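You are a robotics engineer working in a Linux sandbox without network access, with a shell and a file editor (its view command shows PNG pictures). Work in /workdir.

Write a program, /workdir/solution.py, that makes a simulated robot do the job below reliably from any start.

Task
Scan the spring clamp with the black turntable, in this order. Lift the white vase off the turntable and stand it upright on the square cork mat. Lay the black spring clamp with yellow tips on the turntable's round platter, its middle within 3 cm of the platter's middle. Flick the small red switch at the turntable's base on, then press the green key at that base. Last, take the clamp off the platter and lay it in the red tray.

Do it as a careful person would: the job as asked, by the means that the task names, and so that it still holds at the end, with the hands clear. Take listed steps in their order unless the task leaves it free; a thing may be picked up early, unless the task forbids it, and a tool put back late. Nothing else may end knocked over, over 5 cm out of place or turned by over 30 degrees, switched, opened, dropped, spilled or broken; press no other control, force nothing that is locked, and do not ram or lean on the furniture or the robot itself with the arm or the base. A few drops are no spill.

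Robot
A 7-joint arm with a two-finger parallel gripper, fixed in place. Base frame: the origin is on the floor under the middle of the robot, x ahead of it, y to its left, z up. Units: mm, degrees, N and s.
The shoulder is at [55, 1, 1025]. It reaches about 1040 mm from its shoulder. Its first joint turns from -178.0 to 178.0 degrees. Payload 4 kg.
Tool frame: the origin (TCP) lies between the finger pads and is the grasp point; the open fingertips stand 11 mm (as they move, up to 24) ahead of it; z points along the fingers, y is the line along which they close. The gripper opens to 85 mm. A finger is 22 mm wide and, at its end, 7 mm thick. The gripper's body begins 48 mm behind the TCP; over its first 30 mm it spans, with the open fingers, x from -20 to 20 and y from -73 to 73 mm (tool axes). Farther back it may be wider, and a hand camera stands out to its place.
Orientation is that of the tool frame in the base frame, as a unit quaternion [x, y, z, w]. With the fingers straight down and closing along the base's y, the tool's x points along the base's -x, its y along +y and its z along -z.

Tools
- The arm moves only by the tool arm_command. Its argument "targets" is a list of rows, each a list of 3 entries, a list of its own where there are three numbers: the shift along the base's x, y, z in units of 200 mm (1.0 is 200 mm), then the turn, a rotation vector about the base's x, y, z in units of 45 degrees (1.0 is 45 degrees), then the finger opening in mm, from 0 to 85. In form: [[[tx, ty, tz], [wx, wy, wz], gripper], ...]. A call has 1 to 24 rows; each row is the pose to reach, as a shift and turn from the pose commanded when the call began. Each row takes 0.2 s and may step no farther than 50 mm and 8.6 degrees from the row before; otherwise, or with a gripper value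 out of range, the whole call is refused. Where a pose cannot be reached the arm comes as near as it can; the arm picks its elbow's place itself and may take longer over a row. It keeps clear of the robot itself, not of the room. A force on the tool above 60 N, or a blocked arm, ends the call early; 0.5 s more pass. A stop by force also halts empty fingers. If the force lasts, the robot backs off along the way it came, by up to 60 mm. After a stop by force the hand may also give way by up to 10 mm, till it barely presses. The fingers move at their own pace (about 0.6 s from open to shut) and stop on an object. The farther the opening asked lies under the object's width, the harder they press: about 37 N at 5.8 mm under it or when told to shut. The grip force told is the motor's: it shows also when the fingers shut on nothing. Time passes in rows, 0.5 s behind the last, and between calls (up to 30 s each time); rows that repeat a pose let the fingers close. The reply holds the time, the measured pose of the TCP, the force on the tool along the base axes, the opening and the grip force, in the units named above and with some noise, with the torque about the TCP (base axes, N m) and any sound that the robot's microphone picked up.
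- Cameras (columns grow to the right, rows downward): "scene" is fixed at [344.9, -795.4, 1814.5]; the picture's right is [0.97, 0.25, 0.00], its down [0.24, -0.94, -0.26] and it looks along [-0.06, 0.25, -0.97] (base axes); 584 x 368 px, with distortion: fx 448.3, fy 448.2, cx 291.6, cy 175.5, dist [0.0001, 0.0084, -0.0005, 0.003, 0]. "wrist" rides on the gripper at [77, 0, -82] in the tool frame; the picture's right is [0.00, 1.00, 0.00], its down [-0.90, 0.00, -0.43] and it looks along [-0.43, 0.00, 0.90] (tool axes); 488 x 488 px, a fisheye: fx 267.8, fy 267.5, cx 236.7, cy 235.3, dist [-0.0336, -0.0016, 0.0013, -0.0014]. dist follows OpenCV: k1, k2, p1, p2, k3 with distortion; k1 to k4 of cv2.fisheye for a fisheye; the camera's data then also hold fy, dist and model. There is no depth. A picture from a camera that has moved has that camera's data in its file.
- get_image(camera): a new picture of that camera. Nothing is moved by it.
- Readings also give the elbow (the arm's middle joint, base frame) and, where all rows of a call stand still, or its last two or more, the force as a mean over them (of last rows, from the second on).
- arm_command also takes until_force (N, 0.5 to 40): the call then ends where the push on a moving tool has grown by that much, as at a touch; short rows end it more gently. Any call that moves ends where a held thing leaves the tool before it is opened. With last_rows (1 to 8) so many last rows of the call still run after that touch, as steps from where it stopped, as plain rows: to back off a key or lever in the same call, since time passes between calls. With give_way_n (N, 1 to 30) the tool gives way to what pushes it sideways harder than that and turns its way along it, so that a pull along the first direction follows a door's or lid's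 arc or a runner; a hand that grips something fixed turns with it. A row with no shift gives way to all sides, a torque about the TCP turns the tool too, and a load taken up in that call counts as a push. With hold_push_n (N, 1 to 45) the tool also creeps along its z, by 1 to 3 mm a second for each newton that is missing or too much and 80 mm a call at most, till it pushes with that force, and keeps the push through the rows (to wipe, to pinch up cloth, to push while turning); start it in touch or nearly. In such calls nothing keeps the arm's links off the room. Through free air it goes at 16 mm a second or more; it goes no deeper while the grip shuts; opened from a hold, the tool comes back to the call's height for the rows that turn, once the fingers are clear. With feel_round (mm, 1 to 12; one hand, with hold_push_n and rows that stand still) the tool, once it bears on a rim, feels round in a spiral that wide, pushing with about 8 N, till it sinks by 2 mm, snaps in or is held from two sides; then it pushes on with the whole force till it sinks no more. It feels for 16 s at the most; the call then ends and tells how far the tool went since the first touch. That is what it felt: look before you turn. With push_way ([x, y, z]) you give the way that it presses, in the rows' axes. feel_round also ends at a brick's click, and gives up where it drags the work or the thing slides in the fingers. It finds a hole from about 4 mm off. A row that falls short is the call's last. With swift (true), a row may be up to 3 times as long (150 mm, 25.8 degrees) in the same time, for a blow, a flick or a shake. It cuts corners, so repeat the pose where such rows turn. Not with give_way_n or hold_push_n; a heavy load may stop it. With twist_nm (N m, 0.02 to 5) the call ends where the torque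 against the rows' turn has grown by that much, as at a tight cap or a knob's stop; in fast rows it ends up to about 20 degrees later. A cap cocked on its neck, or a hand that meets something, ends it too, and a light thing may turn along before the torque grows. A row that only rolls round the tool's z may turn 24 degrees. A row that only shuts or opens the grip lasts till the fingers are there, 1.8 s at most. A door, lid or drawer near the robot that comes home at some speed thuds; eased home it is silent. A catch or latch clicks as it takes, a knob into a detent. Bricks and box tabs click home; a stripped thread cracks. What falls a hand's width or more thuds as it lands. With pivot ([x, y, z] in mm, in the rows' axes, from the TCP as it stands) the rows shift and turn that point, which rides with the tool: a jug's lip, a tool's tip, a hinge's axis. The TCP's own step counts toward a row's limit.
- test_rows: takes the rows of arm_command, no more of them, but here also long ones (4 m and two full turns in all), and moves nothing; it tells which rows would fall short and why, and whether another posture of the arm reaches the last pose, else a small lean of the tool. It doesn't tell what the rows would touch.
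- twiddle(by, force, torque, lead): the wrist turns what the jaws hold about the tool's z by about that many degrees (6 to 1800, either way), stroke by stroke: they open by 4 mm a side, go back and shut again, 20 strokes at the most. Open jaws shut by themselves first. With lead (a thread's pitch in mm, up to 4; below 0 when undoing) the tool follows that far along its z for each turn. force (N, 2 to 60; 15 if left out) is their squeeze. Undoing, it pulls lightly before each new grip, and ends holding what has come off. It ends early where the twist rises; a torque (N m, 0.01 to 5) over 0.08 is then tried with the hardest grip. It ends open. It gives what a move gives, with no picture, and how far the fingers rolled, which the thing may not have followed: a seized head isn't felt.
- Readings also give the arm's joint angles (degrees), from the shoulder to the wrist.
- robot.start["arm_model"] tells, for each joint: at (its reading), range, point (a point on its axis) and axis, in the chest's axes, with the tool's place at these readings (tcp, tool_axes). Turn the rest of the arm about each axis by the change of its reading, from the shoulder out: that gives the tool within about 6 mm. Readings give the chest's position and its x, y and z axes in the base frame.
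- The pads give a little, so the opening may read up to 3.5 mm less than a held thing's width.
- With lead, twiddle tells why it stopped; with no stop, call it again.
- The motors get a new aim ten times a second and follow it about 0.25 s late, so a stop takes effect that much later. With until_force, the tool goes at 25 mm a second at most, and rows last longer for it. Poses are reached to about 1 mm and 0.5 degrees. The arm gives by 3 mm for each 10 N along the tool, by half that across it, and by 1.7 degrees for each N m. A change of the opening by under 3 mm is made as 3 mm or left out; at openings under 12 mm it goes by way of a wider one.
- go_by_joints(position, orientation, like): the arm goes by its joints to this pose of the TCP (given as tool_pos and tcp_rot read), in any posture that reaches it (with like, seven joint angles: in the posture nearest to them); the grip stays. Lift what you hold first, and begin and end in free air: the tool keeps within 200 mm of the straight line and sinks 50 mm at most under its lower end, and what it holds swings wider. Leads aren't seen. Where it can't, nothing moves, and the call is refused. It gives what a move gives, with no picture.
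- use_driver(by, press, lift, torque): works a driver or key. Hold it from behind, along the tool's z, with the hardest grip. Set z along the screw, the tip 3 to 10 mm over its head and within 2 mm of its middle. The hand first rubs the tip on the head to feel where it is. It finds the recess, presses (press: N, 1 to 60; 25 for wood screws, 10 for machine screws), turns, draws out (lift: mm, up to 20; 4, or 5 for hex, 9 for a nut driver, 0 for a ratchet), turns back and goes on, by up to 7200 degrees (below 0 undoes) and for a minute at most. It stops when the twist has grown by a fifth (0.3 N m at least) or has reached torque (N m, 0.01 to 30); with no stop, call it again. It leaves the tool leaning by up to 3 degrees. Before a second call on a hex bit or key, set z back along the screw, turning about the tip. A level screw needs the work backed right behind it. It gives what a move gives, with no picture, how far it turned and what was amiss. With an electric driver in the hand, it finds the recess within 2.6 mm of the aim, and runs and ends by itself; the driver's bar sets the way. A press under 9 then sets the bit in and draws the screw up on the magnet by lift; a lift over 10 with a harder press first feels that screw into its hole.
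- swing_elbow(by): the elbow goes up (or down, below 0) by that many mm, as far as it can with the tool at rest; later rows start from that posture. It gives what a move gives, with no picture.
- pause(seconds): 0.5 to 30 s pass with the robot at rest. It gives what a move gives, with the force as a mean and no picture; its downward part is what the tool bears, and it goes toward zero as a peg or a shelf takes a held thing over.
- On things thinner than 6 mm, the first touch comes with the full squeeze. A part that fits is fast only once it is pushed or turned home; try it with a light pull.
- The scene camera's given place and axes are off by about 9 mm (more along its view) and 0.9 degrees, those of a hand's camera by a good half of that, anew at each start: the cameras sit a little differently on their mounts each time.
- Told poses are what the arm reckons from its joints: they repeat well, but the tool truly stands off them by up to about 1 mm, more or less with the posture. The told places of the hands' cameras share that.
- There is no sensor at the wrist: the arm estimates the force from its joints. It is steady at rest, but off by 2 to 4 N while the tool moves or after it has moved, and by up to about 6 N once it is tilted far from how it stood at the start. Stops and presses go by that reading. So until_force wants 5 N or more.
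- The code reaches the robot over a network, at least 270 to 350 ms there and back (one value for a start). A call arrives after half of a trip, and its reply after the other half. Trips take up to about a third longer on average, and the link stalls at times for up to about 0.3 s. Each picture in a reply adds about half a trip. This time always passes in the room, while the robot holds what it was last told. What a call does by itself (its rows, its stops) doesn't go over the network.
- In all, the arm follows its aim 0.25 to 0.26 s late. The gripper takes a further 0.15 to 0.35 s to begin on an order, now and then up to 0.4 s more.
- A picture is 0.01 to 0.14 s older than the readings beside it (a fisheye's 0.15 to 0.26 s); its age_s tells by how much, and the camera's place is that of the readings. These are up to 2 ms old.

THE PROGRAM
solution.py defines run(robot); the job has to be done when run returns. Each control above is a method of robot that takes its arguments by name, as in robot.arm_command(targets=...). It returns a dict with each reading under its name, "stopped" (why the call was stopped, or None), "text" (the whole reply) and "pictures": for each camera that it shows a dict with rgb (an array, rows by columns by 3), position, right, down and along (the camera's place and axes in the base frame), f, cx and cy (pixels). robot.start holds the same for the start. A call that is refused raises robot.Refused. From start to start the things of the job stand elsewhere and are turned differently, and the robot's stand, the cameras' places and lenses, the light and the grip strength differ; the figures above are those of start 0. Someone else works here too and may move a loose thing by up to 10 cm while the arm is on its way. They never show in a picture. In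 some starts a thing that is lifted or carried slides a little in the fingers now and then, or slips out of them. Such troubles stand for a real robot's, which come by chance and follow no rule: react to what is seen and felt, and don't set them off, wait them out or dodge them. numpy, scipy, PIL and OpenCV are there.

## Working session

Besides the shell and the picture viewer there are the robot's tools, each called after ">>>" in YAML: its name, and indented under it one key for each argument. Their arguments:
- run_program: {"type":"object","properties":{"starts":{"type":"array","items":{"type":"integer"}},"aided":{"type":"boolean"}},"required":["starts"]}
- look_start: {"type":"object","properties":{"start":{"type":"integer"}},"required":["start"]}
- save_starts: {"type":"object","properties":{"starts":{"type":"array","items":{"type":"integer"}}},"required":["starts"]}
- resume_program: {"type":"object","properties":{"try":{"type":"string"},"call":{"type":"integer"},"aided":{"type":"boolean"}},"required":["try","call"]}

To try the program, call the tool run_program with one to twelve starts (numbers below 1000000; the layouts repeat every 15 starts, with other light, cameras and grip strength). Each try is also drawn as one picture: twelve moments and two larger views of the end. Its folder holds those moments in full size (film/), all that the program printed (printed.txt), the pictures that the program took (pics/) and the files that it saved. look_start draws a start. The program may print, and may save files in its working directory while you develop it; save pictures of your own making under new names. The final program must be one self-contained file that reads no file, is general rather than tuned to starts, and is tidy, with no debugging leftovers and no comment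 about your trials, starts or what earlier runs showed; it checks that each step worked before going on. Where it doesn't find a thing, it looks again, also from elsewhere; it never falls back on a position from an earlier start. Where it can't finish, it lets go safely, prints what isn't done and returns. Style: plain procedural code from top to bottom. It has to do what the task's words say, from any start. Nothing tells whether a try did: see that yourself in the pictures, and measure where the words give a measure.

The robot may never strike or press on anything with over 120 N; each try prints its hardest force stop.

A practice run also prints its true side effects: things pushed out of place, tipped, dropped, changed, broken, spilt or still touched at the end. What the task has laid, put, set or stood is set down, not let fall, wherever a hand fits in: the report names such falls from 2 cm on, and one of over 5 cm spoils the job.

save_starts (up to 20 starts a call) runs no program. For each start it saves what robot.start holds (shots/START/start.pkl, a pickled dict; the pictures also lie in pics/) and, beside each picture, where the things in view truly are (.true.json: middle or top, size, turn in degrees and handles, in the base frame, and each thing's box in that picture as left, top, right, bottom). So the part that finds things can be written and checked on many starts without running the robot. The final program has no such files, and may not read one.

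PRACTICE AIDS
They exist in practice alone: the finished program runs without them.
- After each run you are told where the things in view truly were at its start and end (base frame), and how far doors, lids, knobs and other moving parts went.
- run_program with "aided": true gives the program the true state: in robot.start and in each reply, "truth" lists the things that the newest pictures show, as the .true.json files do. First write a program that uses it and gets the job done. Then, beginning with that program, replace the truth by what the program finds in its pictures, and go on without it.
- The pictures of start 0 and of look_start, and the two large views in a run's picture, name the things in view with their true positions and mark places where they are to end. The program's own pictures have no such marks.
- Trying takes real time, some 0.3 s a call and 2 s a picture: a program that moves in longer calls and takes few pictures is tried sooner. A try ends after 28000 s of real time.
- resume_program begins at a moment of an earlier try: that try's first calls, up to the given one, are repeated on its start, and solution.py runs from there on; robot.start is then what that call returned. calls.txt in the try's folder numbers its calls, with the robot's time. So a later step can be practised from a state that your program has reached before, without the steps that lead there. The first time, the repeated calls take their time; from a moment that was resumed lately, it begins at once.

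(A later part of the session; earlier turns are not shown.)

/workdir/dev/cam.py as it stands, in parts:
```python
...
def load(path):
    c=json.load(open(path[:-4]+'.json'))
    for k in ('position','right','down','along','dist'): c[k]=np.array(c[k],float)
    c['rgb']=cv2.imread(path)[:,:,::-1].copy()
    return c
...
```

```bash
cd /workdir; cat dev/p4_job.py
```

```text
# ---------------------------------------------------------------- planning the grasps

APPROACH = 90.0
RELEASE_GAP = 11.0


def backed_off(pose, distance):
    return shifted(pose, -distance * pose[1][:, 2])


def crowding(pose, opening, points, distances=(0, 30, 60, APPROACH)):
    """A cost for the hand's nearness to other things as it comes in along its fingers."""
    room = min(hand_clearance(backed_off(pose, d), opening, points) for d in distances)
    return 100.0 if room < 2 else max(25 - room, 0) / 4 + max(10 - room, 0) ** 2 / 2


def cheapest(options, extra_cost):
    """The best of (cost, choice) pairs, adding the costly extra term only where it can matter."""
    best = np.inf, None
    for cost, choice in sorted(options, key=lambda option: option[0]):
        if cost >= min(best[0], 100):
            break
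        cost += extra_cost(choice)
        if cost < best[0]:
            best = cost, choice
    return best


def vase_spot():
    """The mat's middle, or a little aside of it where the hand will need room for the clamp."""
    spot = world["mat"][0] + MAT[2] * UP
    if "clamp" in world:
        away = (spot - world["clamp"][0]) * [1, 1, 0]
        distance = np.linalg.norm(away)
        spot = spot + away / distance * np.clip(140 - distance, 0, 15)
    return spot


def plan_vase_placing(grip):
    spot, points = vase_spot(), obstacles("vase", "mat")
    options = []
    for yaw in range(0, 360, 10):
        pose = compose(flat_pose(*spot, yaw), inverse(grip))
        options.append((max(strain(pose), strain(shifted(pose, 60 * UP))), pose))
    return cheapest(options, lambda pose: crowding(pose, FULL_OPEN, points))


def plan_platter_placing(grip):
    spot = world["turntable"][0] + PLATTER_TOP * UP
    points = obstacles("clamp", "turntable")
    options = []
    for yaw in range(0, 360, 10):
        pose = compose(flat_pose(*spot, yaw), inverse(grip))
        options.append((max(strain(pose), strain(shifted(pose, 30 * UP))) + abs(wrap(yaw - radial(spot))) / 30, pose))
    return cheapest(options, lambda pose: crowding(pose, 75, points))


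def plan_tray_placing(grip):
    """Along the tray and flat, or turned and leaning as little as the arm's reach demands."""
    tray = world["tray"]
    points = obstacles("clamp")
    across = heading(radial(tray[0]) - 90)
    options = []
    for end, skew, lean in itertools.product((0, 180), range(-20, 21, 5), range(0, 25, 2)):
        rotation = turn(across, lean) @ turn(UP, yaw_of(tray) + end + skew)
        load = SURFACE["clamp"] @ rotation.T @ tray[1]
        low, high = load.min(axis=0), load.max(axis=0)
        room = np.min(np.array(TRAY[:2]) - TRAY_WALL - (high - low)[:2] / 2)
        spot = placed(tray, [*(-(low + high)[:2] / 2), TRAY_WALL + 3 - low[2]])
        pose = compose((spot, rotation), inverse(grip))
        if room > 4:
            cost = max(strain(pose), strain(shifted(pose, 45 * UP)))
            options.append((cost + 1.5 * lean + abs(skew) / 10 + 2 * max(10 - room, 0), pose))
    return cheapest(options, lambda pose: crowding(pose, 70, points))


def vase_grasps():
    """Poses with the pads on the vase's shoulder, above its centre of mass."""
    foot = world["vase"][0]
    for swing, tilt in itertools.product(range(-75, 76, 15), (35, 40, 45, 50)):
        rotation = tool_rotation(radial(foot) + swing, tilt)
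        pad_corner = rotation @ [-11, 0, fingertip_lead(62)]
        position = foot + 48 * UP - 4 * heading(radial(foot) + swing) - pad_corner
        yield abs(swing) / 30 + abs(tilt - 45) / 5, (position, rotation), FULL_OPEN


def clamp_grasps():
    """Poses with the pads on both sides of the clamp's hinge, where squeezing does not open it."""
    clamp = world["clamp"]
    for end, tilt, opening, ahead in itertools.product((0, 180), range(0, 46, 5), (78, 70, 65), (0, 8, 16)):
        rotation = tool_rotation(end, tilt)
        pad_corner = rotation @ [-11, 0, fingertip_lead(54)]
        reach_ahead = np.interp(tilt, [0, 20, 30, 45], [11, 9, 5, 0])
        corner = [CLAMP_PIVOT + ahead, 0, 2] - reach_ahead * heading(end)
        cost = abs(tilt - 25) / 8 + end / 90 + (78 - opening) ** 2 / 12 + ahead / 1.5
        yield cost, compose(clamp, (corner - pad_corner, rotation)), opening


HELD_WIDTH = {"vase": (36, 72), "clamp": (45, 68)}


def plan_grasp(name, plan_placing):
    """The grasp that is easiest both to take and to set down again."""
    points = obstacles(name, "turntable") if world[name][0][2] > world["bench"] + 50 else obstacles(name)
    options = [(cost + max(strain(pose), strain(shifted(pose, 40 * UP))), (pose, opening))
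               for cost, pose, opening in (vase_grasps() if name == "vase" else clamp_grasps())]
    cost, grasp = cheapest(options, lambda grasp: crowding(*grasp, points)
                           + min(plan_placing(compose(inverse(grasp[0]), world[name]))[0], 60))
    if cost >= 100:
        raise Trouble(f"the hand finds no way to grasp the {name}")
    return grasp


# ---------------------------------------------------------------- picking and placing

def difference(name, a, b):
    """How far a thing's edge lies from where it was."""
    shift = np.linalg.norm(a[0] - b[0])
    if name == "vase":
        return shift + 60 * np.linalg.norm(a[1][:, 2] - b[1][:, 2])
    period = {"mat": 90, "tray": 180}.get(name, 360)
    return shift + abs((yaw_of(a) - yaw_of(b) + period / 2) % period - period / 2)


def holding(name):
    return HELD_WIDTH[name][0] < arm["reading"]["width"] < HELD_WIDTH[name][1]


def pick(name, plan_placing):
    """Grasp and lift a thing, looking again at each stage of the approach."""
    grasp, opening = plan_grasp(name, plan_placing)
    set_opening(opening)
    grip = compose(inverse(grasp), world[name])
    log('grasp', name, grasp[0].round(), 'tilt', round(np.degrees(np.arccos(-grasp[1][2, 2]))), 'twist', round(wrist_twist(grasp)), 'room', round(hand_clearance(grasp, opening, obstacles(name, 'turntable') if world[name][0][2] > 770 else obstacles(name))))
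    if not travel(backed_off(grasp, APPROACH)):
        return False
    for distance in (45, 0, None):
        expected = world[name]
        seen = glance(name)
        if seen is None or difference(name, seen, expected) > (6 if distance is None else 12):
            move(backed_off(grasp, APPROACH))
            return False
        if distance is not None:
            grasp = shifted(grasp, seen[0] - expected[0]) if name == "vase" else compose(seen, inverse(grip))
            if not move(backed_off(grasp, distance), 10, until_force=15):
                move(backed_off(grasp, APPROACH))
                return False
    set_opening(0)
    log('  width', arm['reading']['width'], arm['reading']['finger_force'])
    if holding(name):
        arm["held"] = name, compose(inverse(tool_pose()), world[name])
        if move(shifted(arm["aim"], 25 * UP), 8) and holding(name):
            return True
    let_go(name)
    return False


def let_go(name):
    """Open the fingers and draw them back the way they came."""
    if arm["held"]:
        world[name] = compose(tool_pose(), arm["held"][1])
    arm["held"] = None
    width = arm["reading"]["width"]
    set_opening(FULL_OPEN if name == "vase" else np.clip(width + RELEASE_GAP, 68, FULL_OPEN))
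    move(backed_off(arm["aim"], APPROACH), 15)


def lower_until_touch(goal):
    """Lower the held thing till its support bears it.  False if it meets none."""
    for _ in range(4):
        before = felt_force()
        if move(shifted(goal, -12 * UP), 1.5, rest=0, until_force=9):
            return False
        log('  touch', (tool_pose()[0] - goal[0]).round(1), (felt_force() - before).round(1), arm['reading']['stopped'][:70])
        if not holding(arm["held"][0]):
            return False
        if tool_pose()[0][2] < goal[0][2] + 3 or felt_force()[2] - before[2] > 1.5:
            return True
    return True


def set_down(name, support, plan_placing):
    """Carry the held thing to its support, making sure to the last that this is still there."""
    hover = {"mat": 22, "turntable": 22, "tray": 55}[support]
    for _ in range(6):
        cost, goal = plan_placing(arm["held"][1])
        if cost >= 100:
            raise Trouble(f"the hand finds no way to set the {name} down on the {support}")
        log('place', name, goal[0].round(), 'cost', round(cost), 'twist', round(wrist_twist(goal)), 'lean', round(np.degrees(np.arccos(min(1, compose(goal, arm['held'][1])[1][2, 2])))))
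        expected = world[support]
        if not travel(shifted(goal, hover * UP)) or not holding(name):
            return False
        seen = glance(support)
        if seen is not None and difference(support, seen, expected) < 8:
            move(shifted(goal, 16 * UP), 8, until_force=9)
            return holding(name) and lower_until_touch(goal)
        if seen is None:
            locate(support)
    raise Trouble(f"the {support} does not stay where it is seen")


def transfer(name, support, plan_placing, in_place):
    if support != "turntable":
        locate(support)
    for _ in range(8):
        locate(name)
        if in_place():
            return
        if pick(name, plan_placing):
            ok = set_down(name, support, plan_placing)
            log('  set down', ok, arm['reading']['stopped'] and arm['reading']['stopped'][:90], arm['reading']['width'], arm['reading']['tool_pos'], arm['reading']['joint angles'], 't', arm['reading']['time'])
            let_go(name)
        else:
            log('  pick failed', arm['reading']['stopped'], 't', arm['reading']['time'])
    raise Trouble(f"the {name} would not stay on the {support}")


def vase_on_mat():
    foot = local(world["mat"], world["vase"][0])
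    return world["vase"][1][2, 2] > 0.98 and np.abs(foot[:2]).max() < 25


def clamp_on_platter():
    middle = local(world["turntable"], world["clamp"][0])
    return np.hypot(*middle[:2]) < 8 and middle[2] > HOUSING[2]


def clamp_in_tray():
    points = local(world["tray"], placed(world["clamp"], SURFACE["clamp"]))
    return np.all(np.abs(points[:, :2]) < np.array(TRAY[:2]) + 2)


# ---------------------------------------------------------------- the controls

def front_view():
    turntable = world["turntable"]
    target = placed(turntable, [-100, 20, 40])
    return viewpoint(target, 210, wrap(yaw_of(turntable) - radial(target)), 35)


def flick_switch():
    """Slip one fingertip under the lever, with the hand on its side, and lift till it snaps over."""
    set_opening(FULL_OPEN)
    for attempt in range(4):
        travel(front_view())
        glance("turntable")
        if switch_is_on():
            return
        turntable = world["turntable"]
        inward = turntable[1][:, 0]
        fingertip = placed(turntable, SWITCH_PIVOT + [-16, 0, -21.5])
        options = []
        for spin in (-90, 90):
            rotation = tool_rotation(yaw_of(turntable), 55, spin)
            edge = rotation @ [0, -np.sign(rotation[2, 1]) * FULL_OPEN / 2, fingertip_lead(FULL_OPEN)]
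            options.append((fingertip - edge, rotation))
        under = min(options, key=lambda pose: abs(wrist_twist(pose)))
        before = shifted(under, -16 * inward + 2 * UP)
        if travel(backed_off(before, 50)) and move(before, 10):
            glance("turntable")
            f0 = felt_force()
            move(under, 3, until_force=10)
            log('  under', (tool_pose()[0] - under[0]).round(1), (felt_force() - f0).round(1), arm['reading']['stopped'], arm['reading']['joint angles'])
            clicks = arm["clicks"]
            for lift in (6, 10, 13, 16, 19, 22):
                move(shifted(under, lift * UP - 0.3 * min(lift, 14) * inward), 2)
                log('  lift', lift, (tool_pose()[0] - under[0]).round(1), (felt_force() - f0).round(1), arm['reading'].get('heard'))
                if arm["clicks"] > clicks:
                    break
            move(shifted(tool_pose(), -20 * inward - 4 * UP), 6)
        move(backed_off(before, 60))
    raise Trouble("the switch does not stay on")


def press_key():
    """Push the key straight in with the tips of the shut fingers till it has clicked and is home."""
    set_opening(0)
    turntable = world["turntable"]
    inward = turntable[1][:, 0]
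    rotation = tool_rotation(yaw_of(turntable), 50)
    touching = placed(turntable, KEY_FACE) - rotation @ [11, 0, fingertip_lead(0)], rotation
    before = shifted(touching, -8 * inward)
    travel(backed_off(before, 40))
    move(before, 10, rest=2)
    glance("turntable")
    clicks, f0 = arm["clicks"], felt_force()
    move(shifted(touching, 4 * inward), 2, rest=2)
    for _ in range(8):
        log('  key', (tool_pose()[0] - touching[0]) @ inward, (felt_force() - f0) @ inward, arm['reading'].get('heard'), arm['reading']['joint angles'])
        if (f0 - felt_force()) @ inward > 8:
            break
        move(shifted(arm["aim"], 1.5 * inward), 2, rest=2)
    move(shifted(before, -15 * inward), 8)
    move(backed_off(before, 60))


def run(robot):
    arm.update(robot=robot, reading=robot.start, opening=FULL_OPEN, held=None, clicks=0)
    arm["shoulder"] = np.array(robot.start["chest position"]) + [*robot.start["arm_model"]["point"][0][:2], 0]
    arm["aim"] = tool_pose()
    world.clear()
    try:
        survey()
        transfer("vase", "mat", plan_vase_placing, vase_on_mat)
        transfer("clamp", "turntable", plan_platter_placing, clamp_on_platter)
        flick_switch()
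        press_key()
        transfer("clamp", "tray", plan_tray_placing, clamp_in_tray)
        snap('scene', 'end')
    except Trouble as e:
        print('TROUBLE', e)
```

```bash
cd /workdir; cat dev/ed.py dev/mont.py dev/cam.py dev/fake.py dev/tr.py; cat /tmp/cal.py; ls runs/007_start0 shots/0 shots/0/pics start0 start0/pics; cat shots/0/pics/*scene*.true.json | head -c 5000
```

```text
H='/workdir/dev/p0_head.py';V='/workdir/dev/p1_vision.py';M='/workdir/dev/p2_move.py';A='/workdir/dev/p3_aided.py';L='/workdir/dev/p3_look.py';J='/workdir/dev/p4_job.py'
def sub(f,a,b):
    s=open(f).read(); assert s.count(a)>=1,(f,a); open(f,'w').write(s.replace(a,b))
def redef(f,name,new):
    s=open(f).read(); i=s.index('def '+name+'(')
    j=s.find('\n\n\n',i); j=len(s.rstrip()) if j<0 else j
    open(f,'w').write(s[:i]+new.strip('\n')+s[j:])
import sys,cv2,numpy as np
out=sys.argv[1]; cols=int(sys.argv[2]); sc=float(sys.argv[3])
ims=[]
for f in sys.argv[4:]:
    im=cv2.imread(f); im=cv2.resize(im,None,fx=sc,fy=sc,interpolation=cv2.INTER_CUBIC if sc>1 else cv2.INTER_AREA)
    cv2.putText(im,f.split('/')[-1][:-4] if len(f.split('/'))<4 else f.split('/')[-3][:14]+' '+f.split('/')[-1][:3],(3,14),0,0.45,(0,255,255),1); ims.append(im)
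H=max(i.shape[0] for i in ims);W=max(i.shape[1] for i in ims)
ims=[cv2.copyMakeBorder(i,0,H-i.shape[0],0,W-i.shape[1],0) for i in ims]
while len(ims)%cols: ims.append(np.zeros_like(ims[0]))
cv2.imwrite(out,np.vstack([np.hstack(ims[i:i+cols]) for i in range(0,len(ims),cols)]))
import numpy as np, cv2, json
def load(path):
    c=json.load(open(path[:-4]+'.json'))
    for k in ('position','right','down','along','dist'): c[k]=np.array(c[k],float)
    c['rgb']=cv2.imread(path)[:,:,::-1].copy()
    return c
def project(cam, P):
    P=np.asarray(P,float); d=P-cam['position']
    x,y,z=d@cam['right'],d@cam['down'],d@cam['along']
    k=cam['dist']
    if cam['model']=='fisheye':
        r=np.hypot(x,y)+1e-9; t=np.arctan2(r,z); t2=t*t
        s=t*(1+t2*(k[0]+t2*(k[1]+t2*(k[2]+t2*k[3]))))/r
        u,v=x*s,y*s
    else:
        x,y=x/z,y/z; r2=x*x+y*y; s=1+r2*(k[0]+r2*(k[1]+r2*k[4]))
        u=x*s+2*k[2]*x*y+k[3]*(r2+2*x*x); v=y*s+k[2]*(r2+2*y*y)+2*k[3]*x*y
    return np.stack([cam['f']*u+cam['cx'],cam['fy']*v+cam['cy']],-1)
def rays(cam,px):
    px=np.asarray(px,float).reshape(-1,2)
    u=(px[:,0]-cam['cx'])/cam['f']; v=(px[:,1]-cam['cy'])/cam['fy']; k=cam['dist']
    if cam['model']=='fisheye':
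        rd=np.hypot(u,v)+1e-9; t=rd.copy()
        for _ in range(10):
            t2=t*t; t=rd/(1+t2*(k[0]+t2*(k[1]+t2*(k[2]+t2*k[3]))))
        d=np.stack([u/rd*np.sin(t),v/rd*np.sin(t),np.cos(t)],1)
    else:
        xy=cv2.undistortPoints(np.stack([u,v],1)[:,None],np.eye(3),np.array(k))[:,0]
        d=np.c_[xy,np.ones(len(xy))]
    d=d@np.array([cam['right'],cam['down'],cam['along']])
    return d/np.linalg.norm(d,axis=1,keepdims=True)
def tri(cams,pxs):
    A=np.zeros((3,3));b=np.zeros(3)
    for c,p in zip(cams,pxs):
        d=rays(c,p)[0];M=np.eye(3)-np.outer(d,d);A+=M;b+=M@c['position']
    return np.linalg.solve(A,b)
def rect(cam,o,u,v,nu,nv,res):
    a,b=np.meshgrid((np.arange(-nu/res,nu/res))*res,(np.arange(-nv/res,nv/res))*res)
    P=np.array(o)+a[...,None]*np.array(u)+b[...,None]*np.array(v)
    m=project(cam,P).astype(np.float32)
    im=cv2.remap(cam['rgb'],m[...,0],m[...,1],cv2.INTER_CUBIC)
    return im
def grid(im,nu,nv,res,st=10):
    im=(255*(im/255.)**0.7).astype(np.uint8)
    o=im.copy()
    for a in range(-int(nu//st)*st,int(nu)+1,st):
        x=int(round((a+nu)/res)); cv2.line(o,(x,0),(x,im.shape[0]),(0,0,255) if a==0 else (0,255,255),1)
    for b in range(-int(nv//st)*st,int(nv)+1,st):
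        y=int(round((b+nv)/res)); cv2.line(o,(0,y),(im.shape[1],y),(0,0,255) if b==0 else (0,255,255),1)
    return cv2.addWeighted(im,0.75,o,0.25,0)
"""Kinematic stand-in for the robot: catches crashes and bad rows before a real try."""
import sys,pickle,json,numpy as np,time,os
from scipy.spatial.transform import Rotation as Rot
sys.path.insert(0,'/workdir'); import solution as S
for s in map(int,sys.argv[1:]):
    d=pickle.load(open(f'/workdir/shots/{s}/start.pkl','rb')); T=json.load(open(f'/workdir/shots/{s}/pics/000_scene.true.json'))['things']
    S.arm.update(reading=d,opening=85,held=None,shoulder=np.array([60,0,1025.])); S.world.clear(); S.world['bench']=720.
    for n in S.NAMES: S.world[n]=S.from_truth(T,n)
    out=[]
    t0=time.time()
    for name,pl in (('vase',S.plan_vase_placing),('clamp',S.plan_platter_placing),('clamp',S.plan_tray_placing)):
        g,op=S.plan_grasp(name,pl); grip=S.compose(S.inverse(g),S.world[name]); c,goal=pl(grip)
        room=S.hand_clearance(g,op,S.obstacles(name,'turntable') if S.world[name][0][2]>770 else S.obstacles(name))
        S.world[name]=S.compose(goal,grip)
        out.append(str(int(op))+' tilt %2.0f tw %4.0f rm %3.0f>c %3.0f tw %4.0f ln %2.0f rm %3.0f'%(np.degrees(np.arccos(-g[1][2,2])),S.wrist_twist(g),room,c,S.wrist_twist(goal),np.degrees(np.arccos(min(1,S.world[name][1][2,2]))),S.hand_clearance(goal,70,S.obstacles(name,'turntable','mat'))))
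    print(s,' | '.join(out),round(time.time()-t0,1))
import sys,pickle,numpy as np
lo,hi=int(sys.argv[2]),int(sys.argv[3])
for r in sys.argv[4:]:
    print(r)
    last=None
    for i,d in enumerate(pickle.load(open(r+'/dump.pkl','rb'))):
        t=[t for t in d['truth'] if sys.argv[1] in t['name']]
        v=t and (t[0].get('top') or t[0]['centre'])
        if lo<=i<hi: print(' ',i,d['tag'],d['reading']['time'],d['tool'][0],d['reading']['joint angles'],d['reading']['elbow'],v)
import sys,pickle,glob,numpy as np,cv2
sys.path.insert(0,'/workdir/dev'); import S
from scipy.optimize import least_squares
runs=sorted(glob.glob('runs/007*'))+['runs/006_start3','runs/006_start7']
data=[]
for r in runs:
    D=pickle.load(open(r+'/dump.pkl','rb')); S.world.clear()
    tt=S.from_truth(D[0]['truth'],'turntable'); vs=[]
    for d in D[:5]:
        if d['tag'] not in('turntable','vase'): continue
        v=S.without_hand(S.make_view(d['cam']),d['tool'],d['width']); v=S.without(v,S.shapes_of('vase',S.from_truth(D[0]['truth'],'vase')),8)
        vs.append(v)
    data.append((r,tt,vs))
cal=np.zeros((len(data),6))
g=np.array([107,97,56,78,67.5])
for it in range(3):
    M=[]
    for k,(r,tt,vs) in enumerate(data):
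        m=[]
        for v in vs:
            v['pose']=S.compose(v['told'],S.small_pose(cal[k])); m.append(S.white_marks(v,tt))
        M.append(m)
    def res(x):
        S.SCREW=x[:3].copy(); S.DOT_RADIUS,S.DOT_HEIGHT=x[3:5]; out=[]
        for k,(r,tt,vs) in enumerate(data):
            c=x[5+9*k:14+9*k]; t2=(tt[0]+c[6:9],tt[1])
            for v,m in zip(vs,M[k]):
                out.append(S.mark_errors(S.compose(v['told'],S.small_pose(c[:6])),v['pinhole'],(m[0],np.sign(m[1])*S.SCREW,m[2]),t2))
            out.append(c/[10,10,10,1,1,1,1,1,1])
        return np.concatenate(out)
    s=least_squares(res,np.r_[g,np.c_[cal,np.zeros((len(cal),3))].ravel()],loss='soft_l1',f_scale=0.5)
    g=s.x[:5]; X=s.x[5:].reshape(-1,9); cal=X[:,:6]; e=res(s.x)
print(g.round(2),np.median(abs(e)),np.percentile(abs(e),95))
for (r,_,_),x,m in zip(data,X,M): print(r,x.round(1),[(len(a[0]),len(a[2])) for a in m])
pickle.dump({r:c for (r,_,_),c in zip(data,cal)},open('/tmp/cal.pkl','wb'))
runs/007_start0:
calls.txt
dump.pkl
film.png
log.txt
printed.txt
solution.py

shots/0:
pics
start.pkl

shots/0/pics:
000_scene.json
000_scene.png
000_scene.true.json
000_wrist.json
000_wrist.png
000_wrist.true.json

start0:
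pics

start0/pics:
000_scene.json
000_scene.png
000_wrist.json
000_wrist.png
{"time_s": 0.0, "things": [{"name": "plaster vase model", "centre": [526.0, -714.0, 837.0], "size": [68.0, 68.0, 100.0], "yaw": 50.0, "tilt": 0, "foot_top_z": [787.0, 887.0], "box": [368, 258, 401, 291]}, {"name": "cork box liner", "centre": [196.0, -596.0, 725.0], "size": [100.0, 100.0, 10.0], "yaw": 82.0, "tilt": 0, "foot_top_z": [720.0, 730.0], "box": [226, 170, 279, 221]}, {"name": "spring clamp", "centre": [325.0, -656.0, 732.0], "size": [152.0, 43.0, 23.0], "yaw": -90.0, "tilt": 2, "foot_top_z": [719.0, 746.0], "handles": [[303.0, -619.0, 731.0]], "box": [282, 201, 315, 261]}, {"name": "scanner platter", "top": [520.0, -670.0, 787.0], "size": [140.0, 140.0], "yaw": 180.0}, {"name": "scanner turntable power switch", "centre": [608.0, -538.0, 742.0], "handles": [[608.0, -530.0, 738.0]], "moves": "turns", "axis": [1.0, 0.0, 0.0], "pivot": [608.0, -550.0, 747.0], "now": -0.0, "shut_open": [0.0, 50.0], "box": [422, 206, 428, 214]}, {"name": "scanner turntable scan key", "centre": [435.0, -544.0, 748.0], "handles": [[435.0, -540.0, 748.0]], "moves": "slides", "axis": [0.0, -1.0, 0.0], "now": -0.0, "shut_open": [0.0, 4.0], "box": [349, 193, 359, 197]}, {"name": "reject tray", "centre": [109.0, -852.0, 737.0], "size": [180.0, 140.0, 35.0], "yaw": 28.0, "tilt": 0, "foot_top_z": [720.0, 755.0], "box": [142, 251, 233, 333]}]}
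```

View /workdir/start0/pics/000_scene.png

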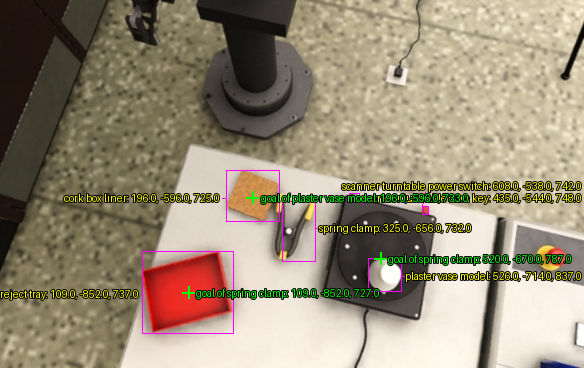

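```bash
cd /workdir; python dev/mont.py /tmp/all.png 4 0.75 $(for i in $(seq 0 19); do echo shots/$i/pics/000_scene.png; done)
```

```text
(no output)
```

View /tmp/all.png

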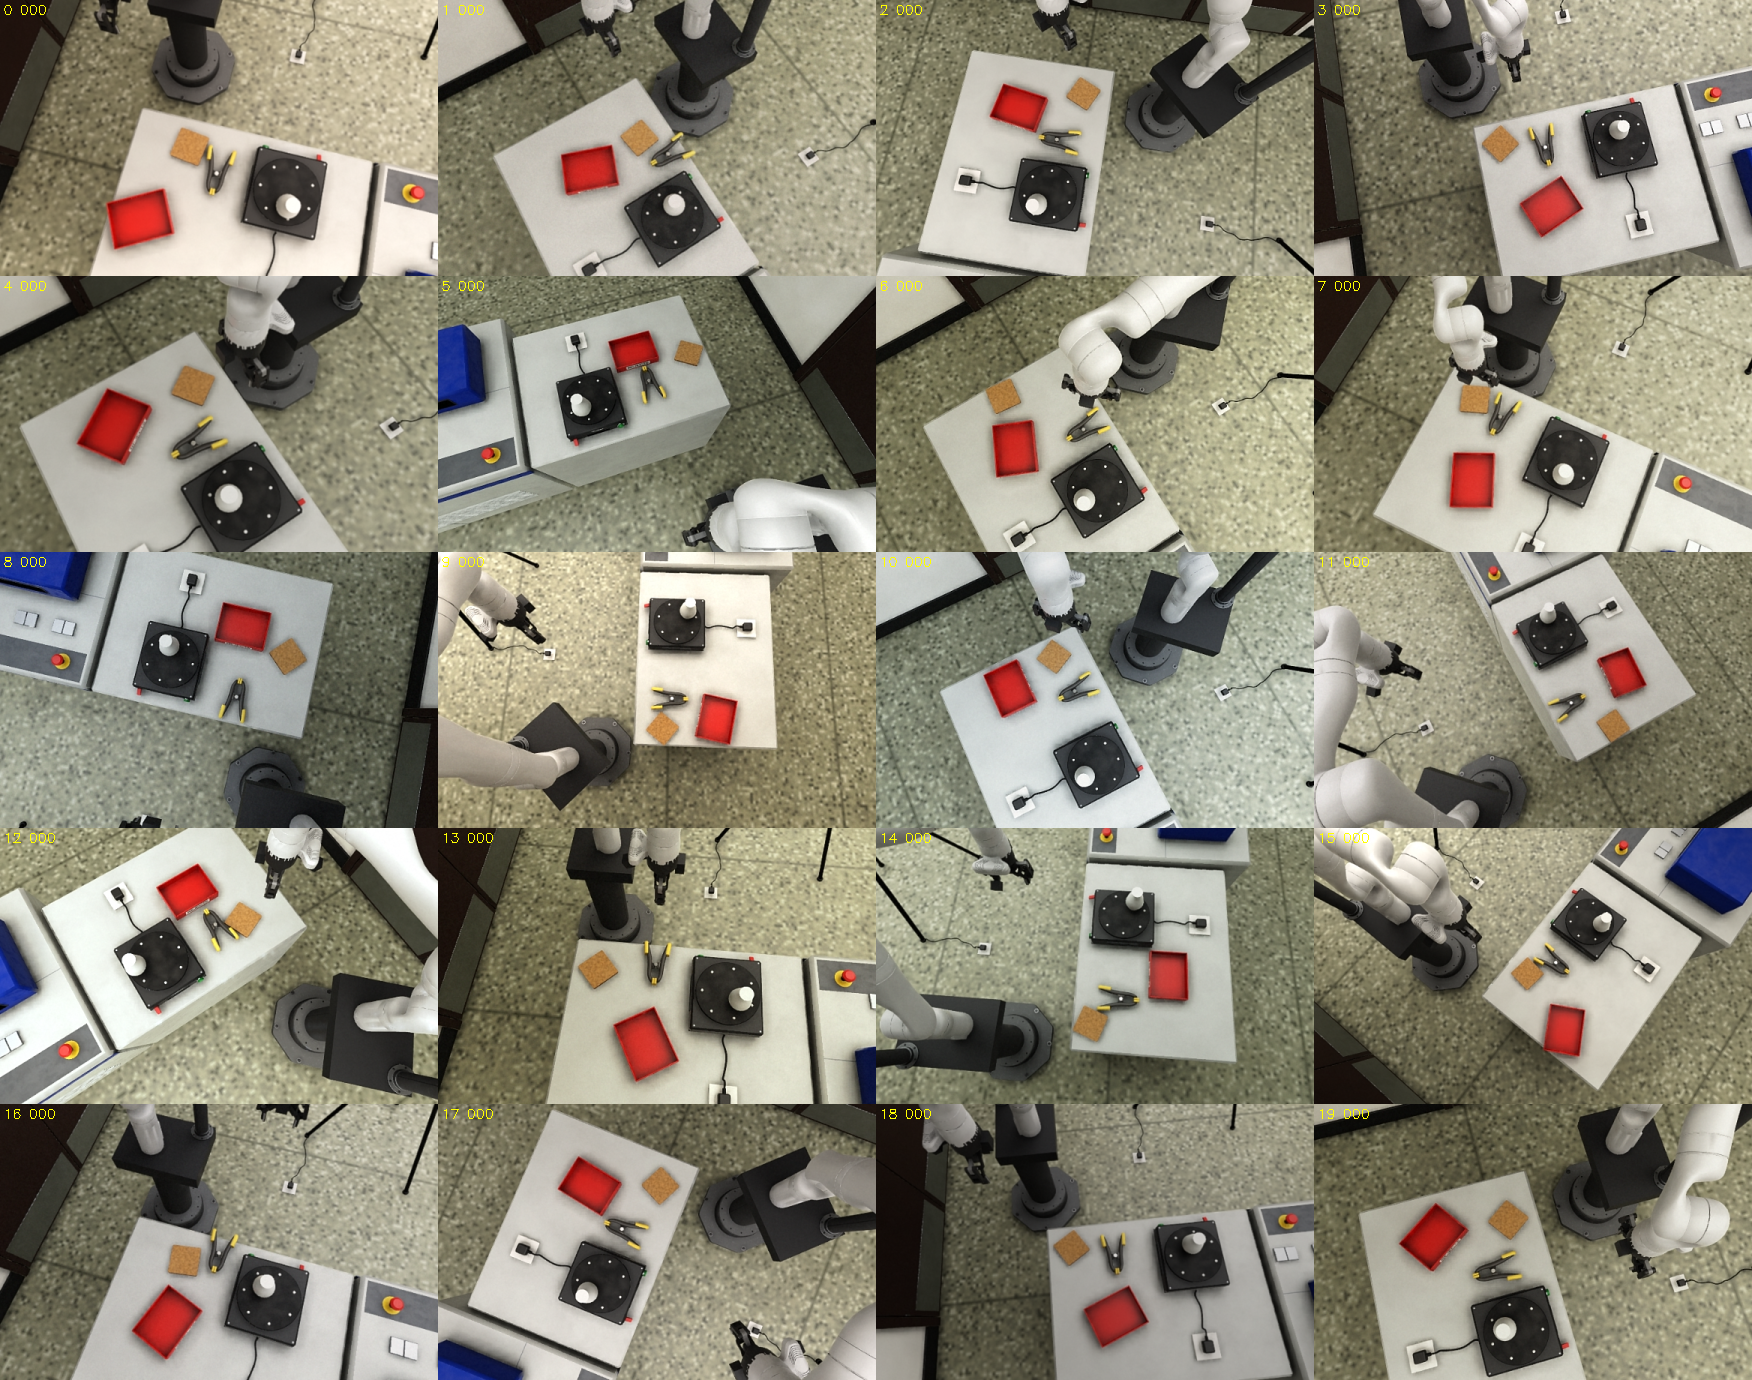

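```bash
cd /workdir; cat > /tmp/show.py <<'E'
import sys,pickle,cv2,numpy as np
D=pickle.load(open(sys.argv[1]+'/dump.pkl','rb'))
ims=[]
for i,d in enumerate(D):
    if d['cam']['model']!='fisheye': continue
    im=cv2.resize(d['cam']['rgb'][:,:,::-1],(280,280),interpolation=cv2.INTER_AREA)
    cv2.putText(im,f"{i} {d['tag']}",(3,14),0,0.45,(0,255,255),1); ims.append(im)
while len(ims)%6: ims.append(ims[0]*0)
cv2.imwrite('/tmp/all.png',np.vstack([np.hstack(ims[i:i+6]) for i in range(0,len(ims),6)]))
E
python /tmp/show.py runs/007_start2
```

```text
(no output)
```

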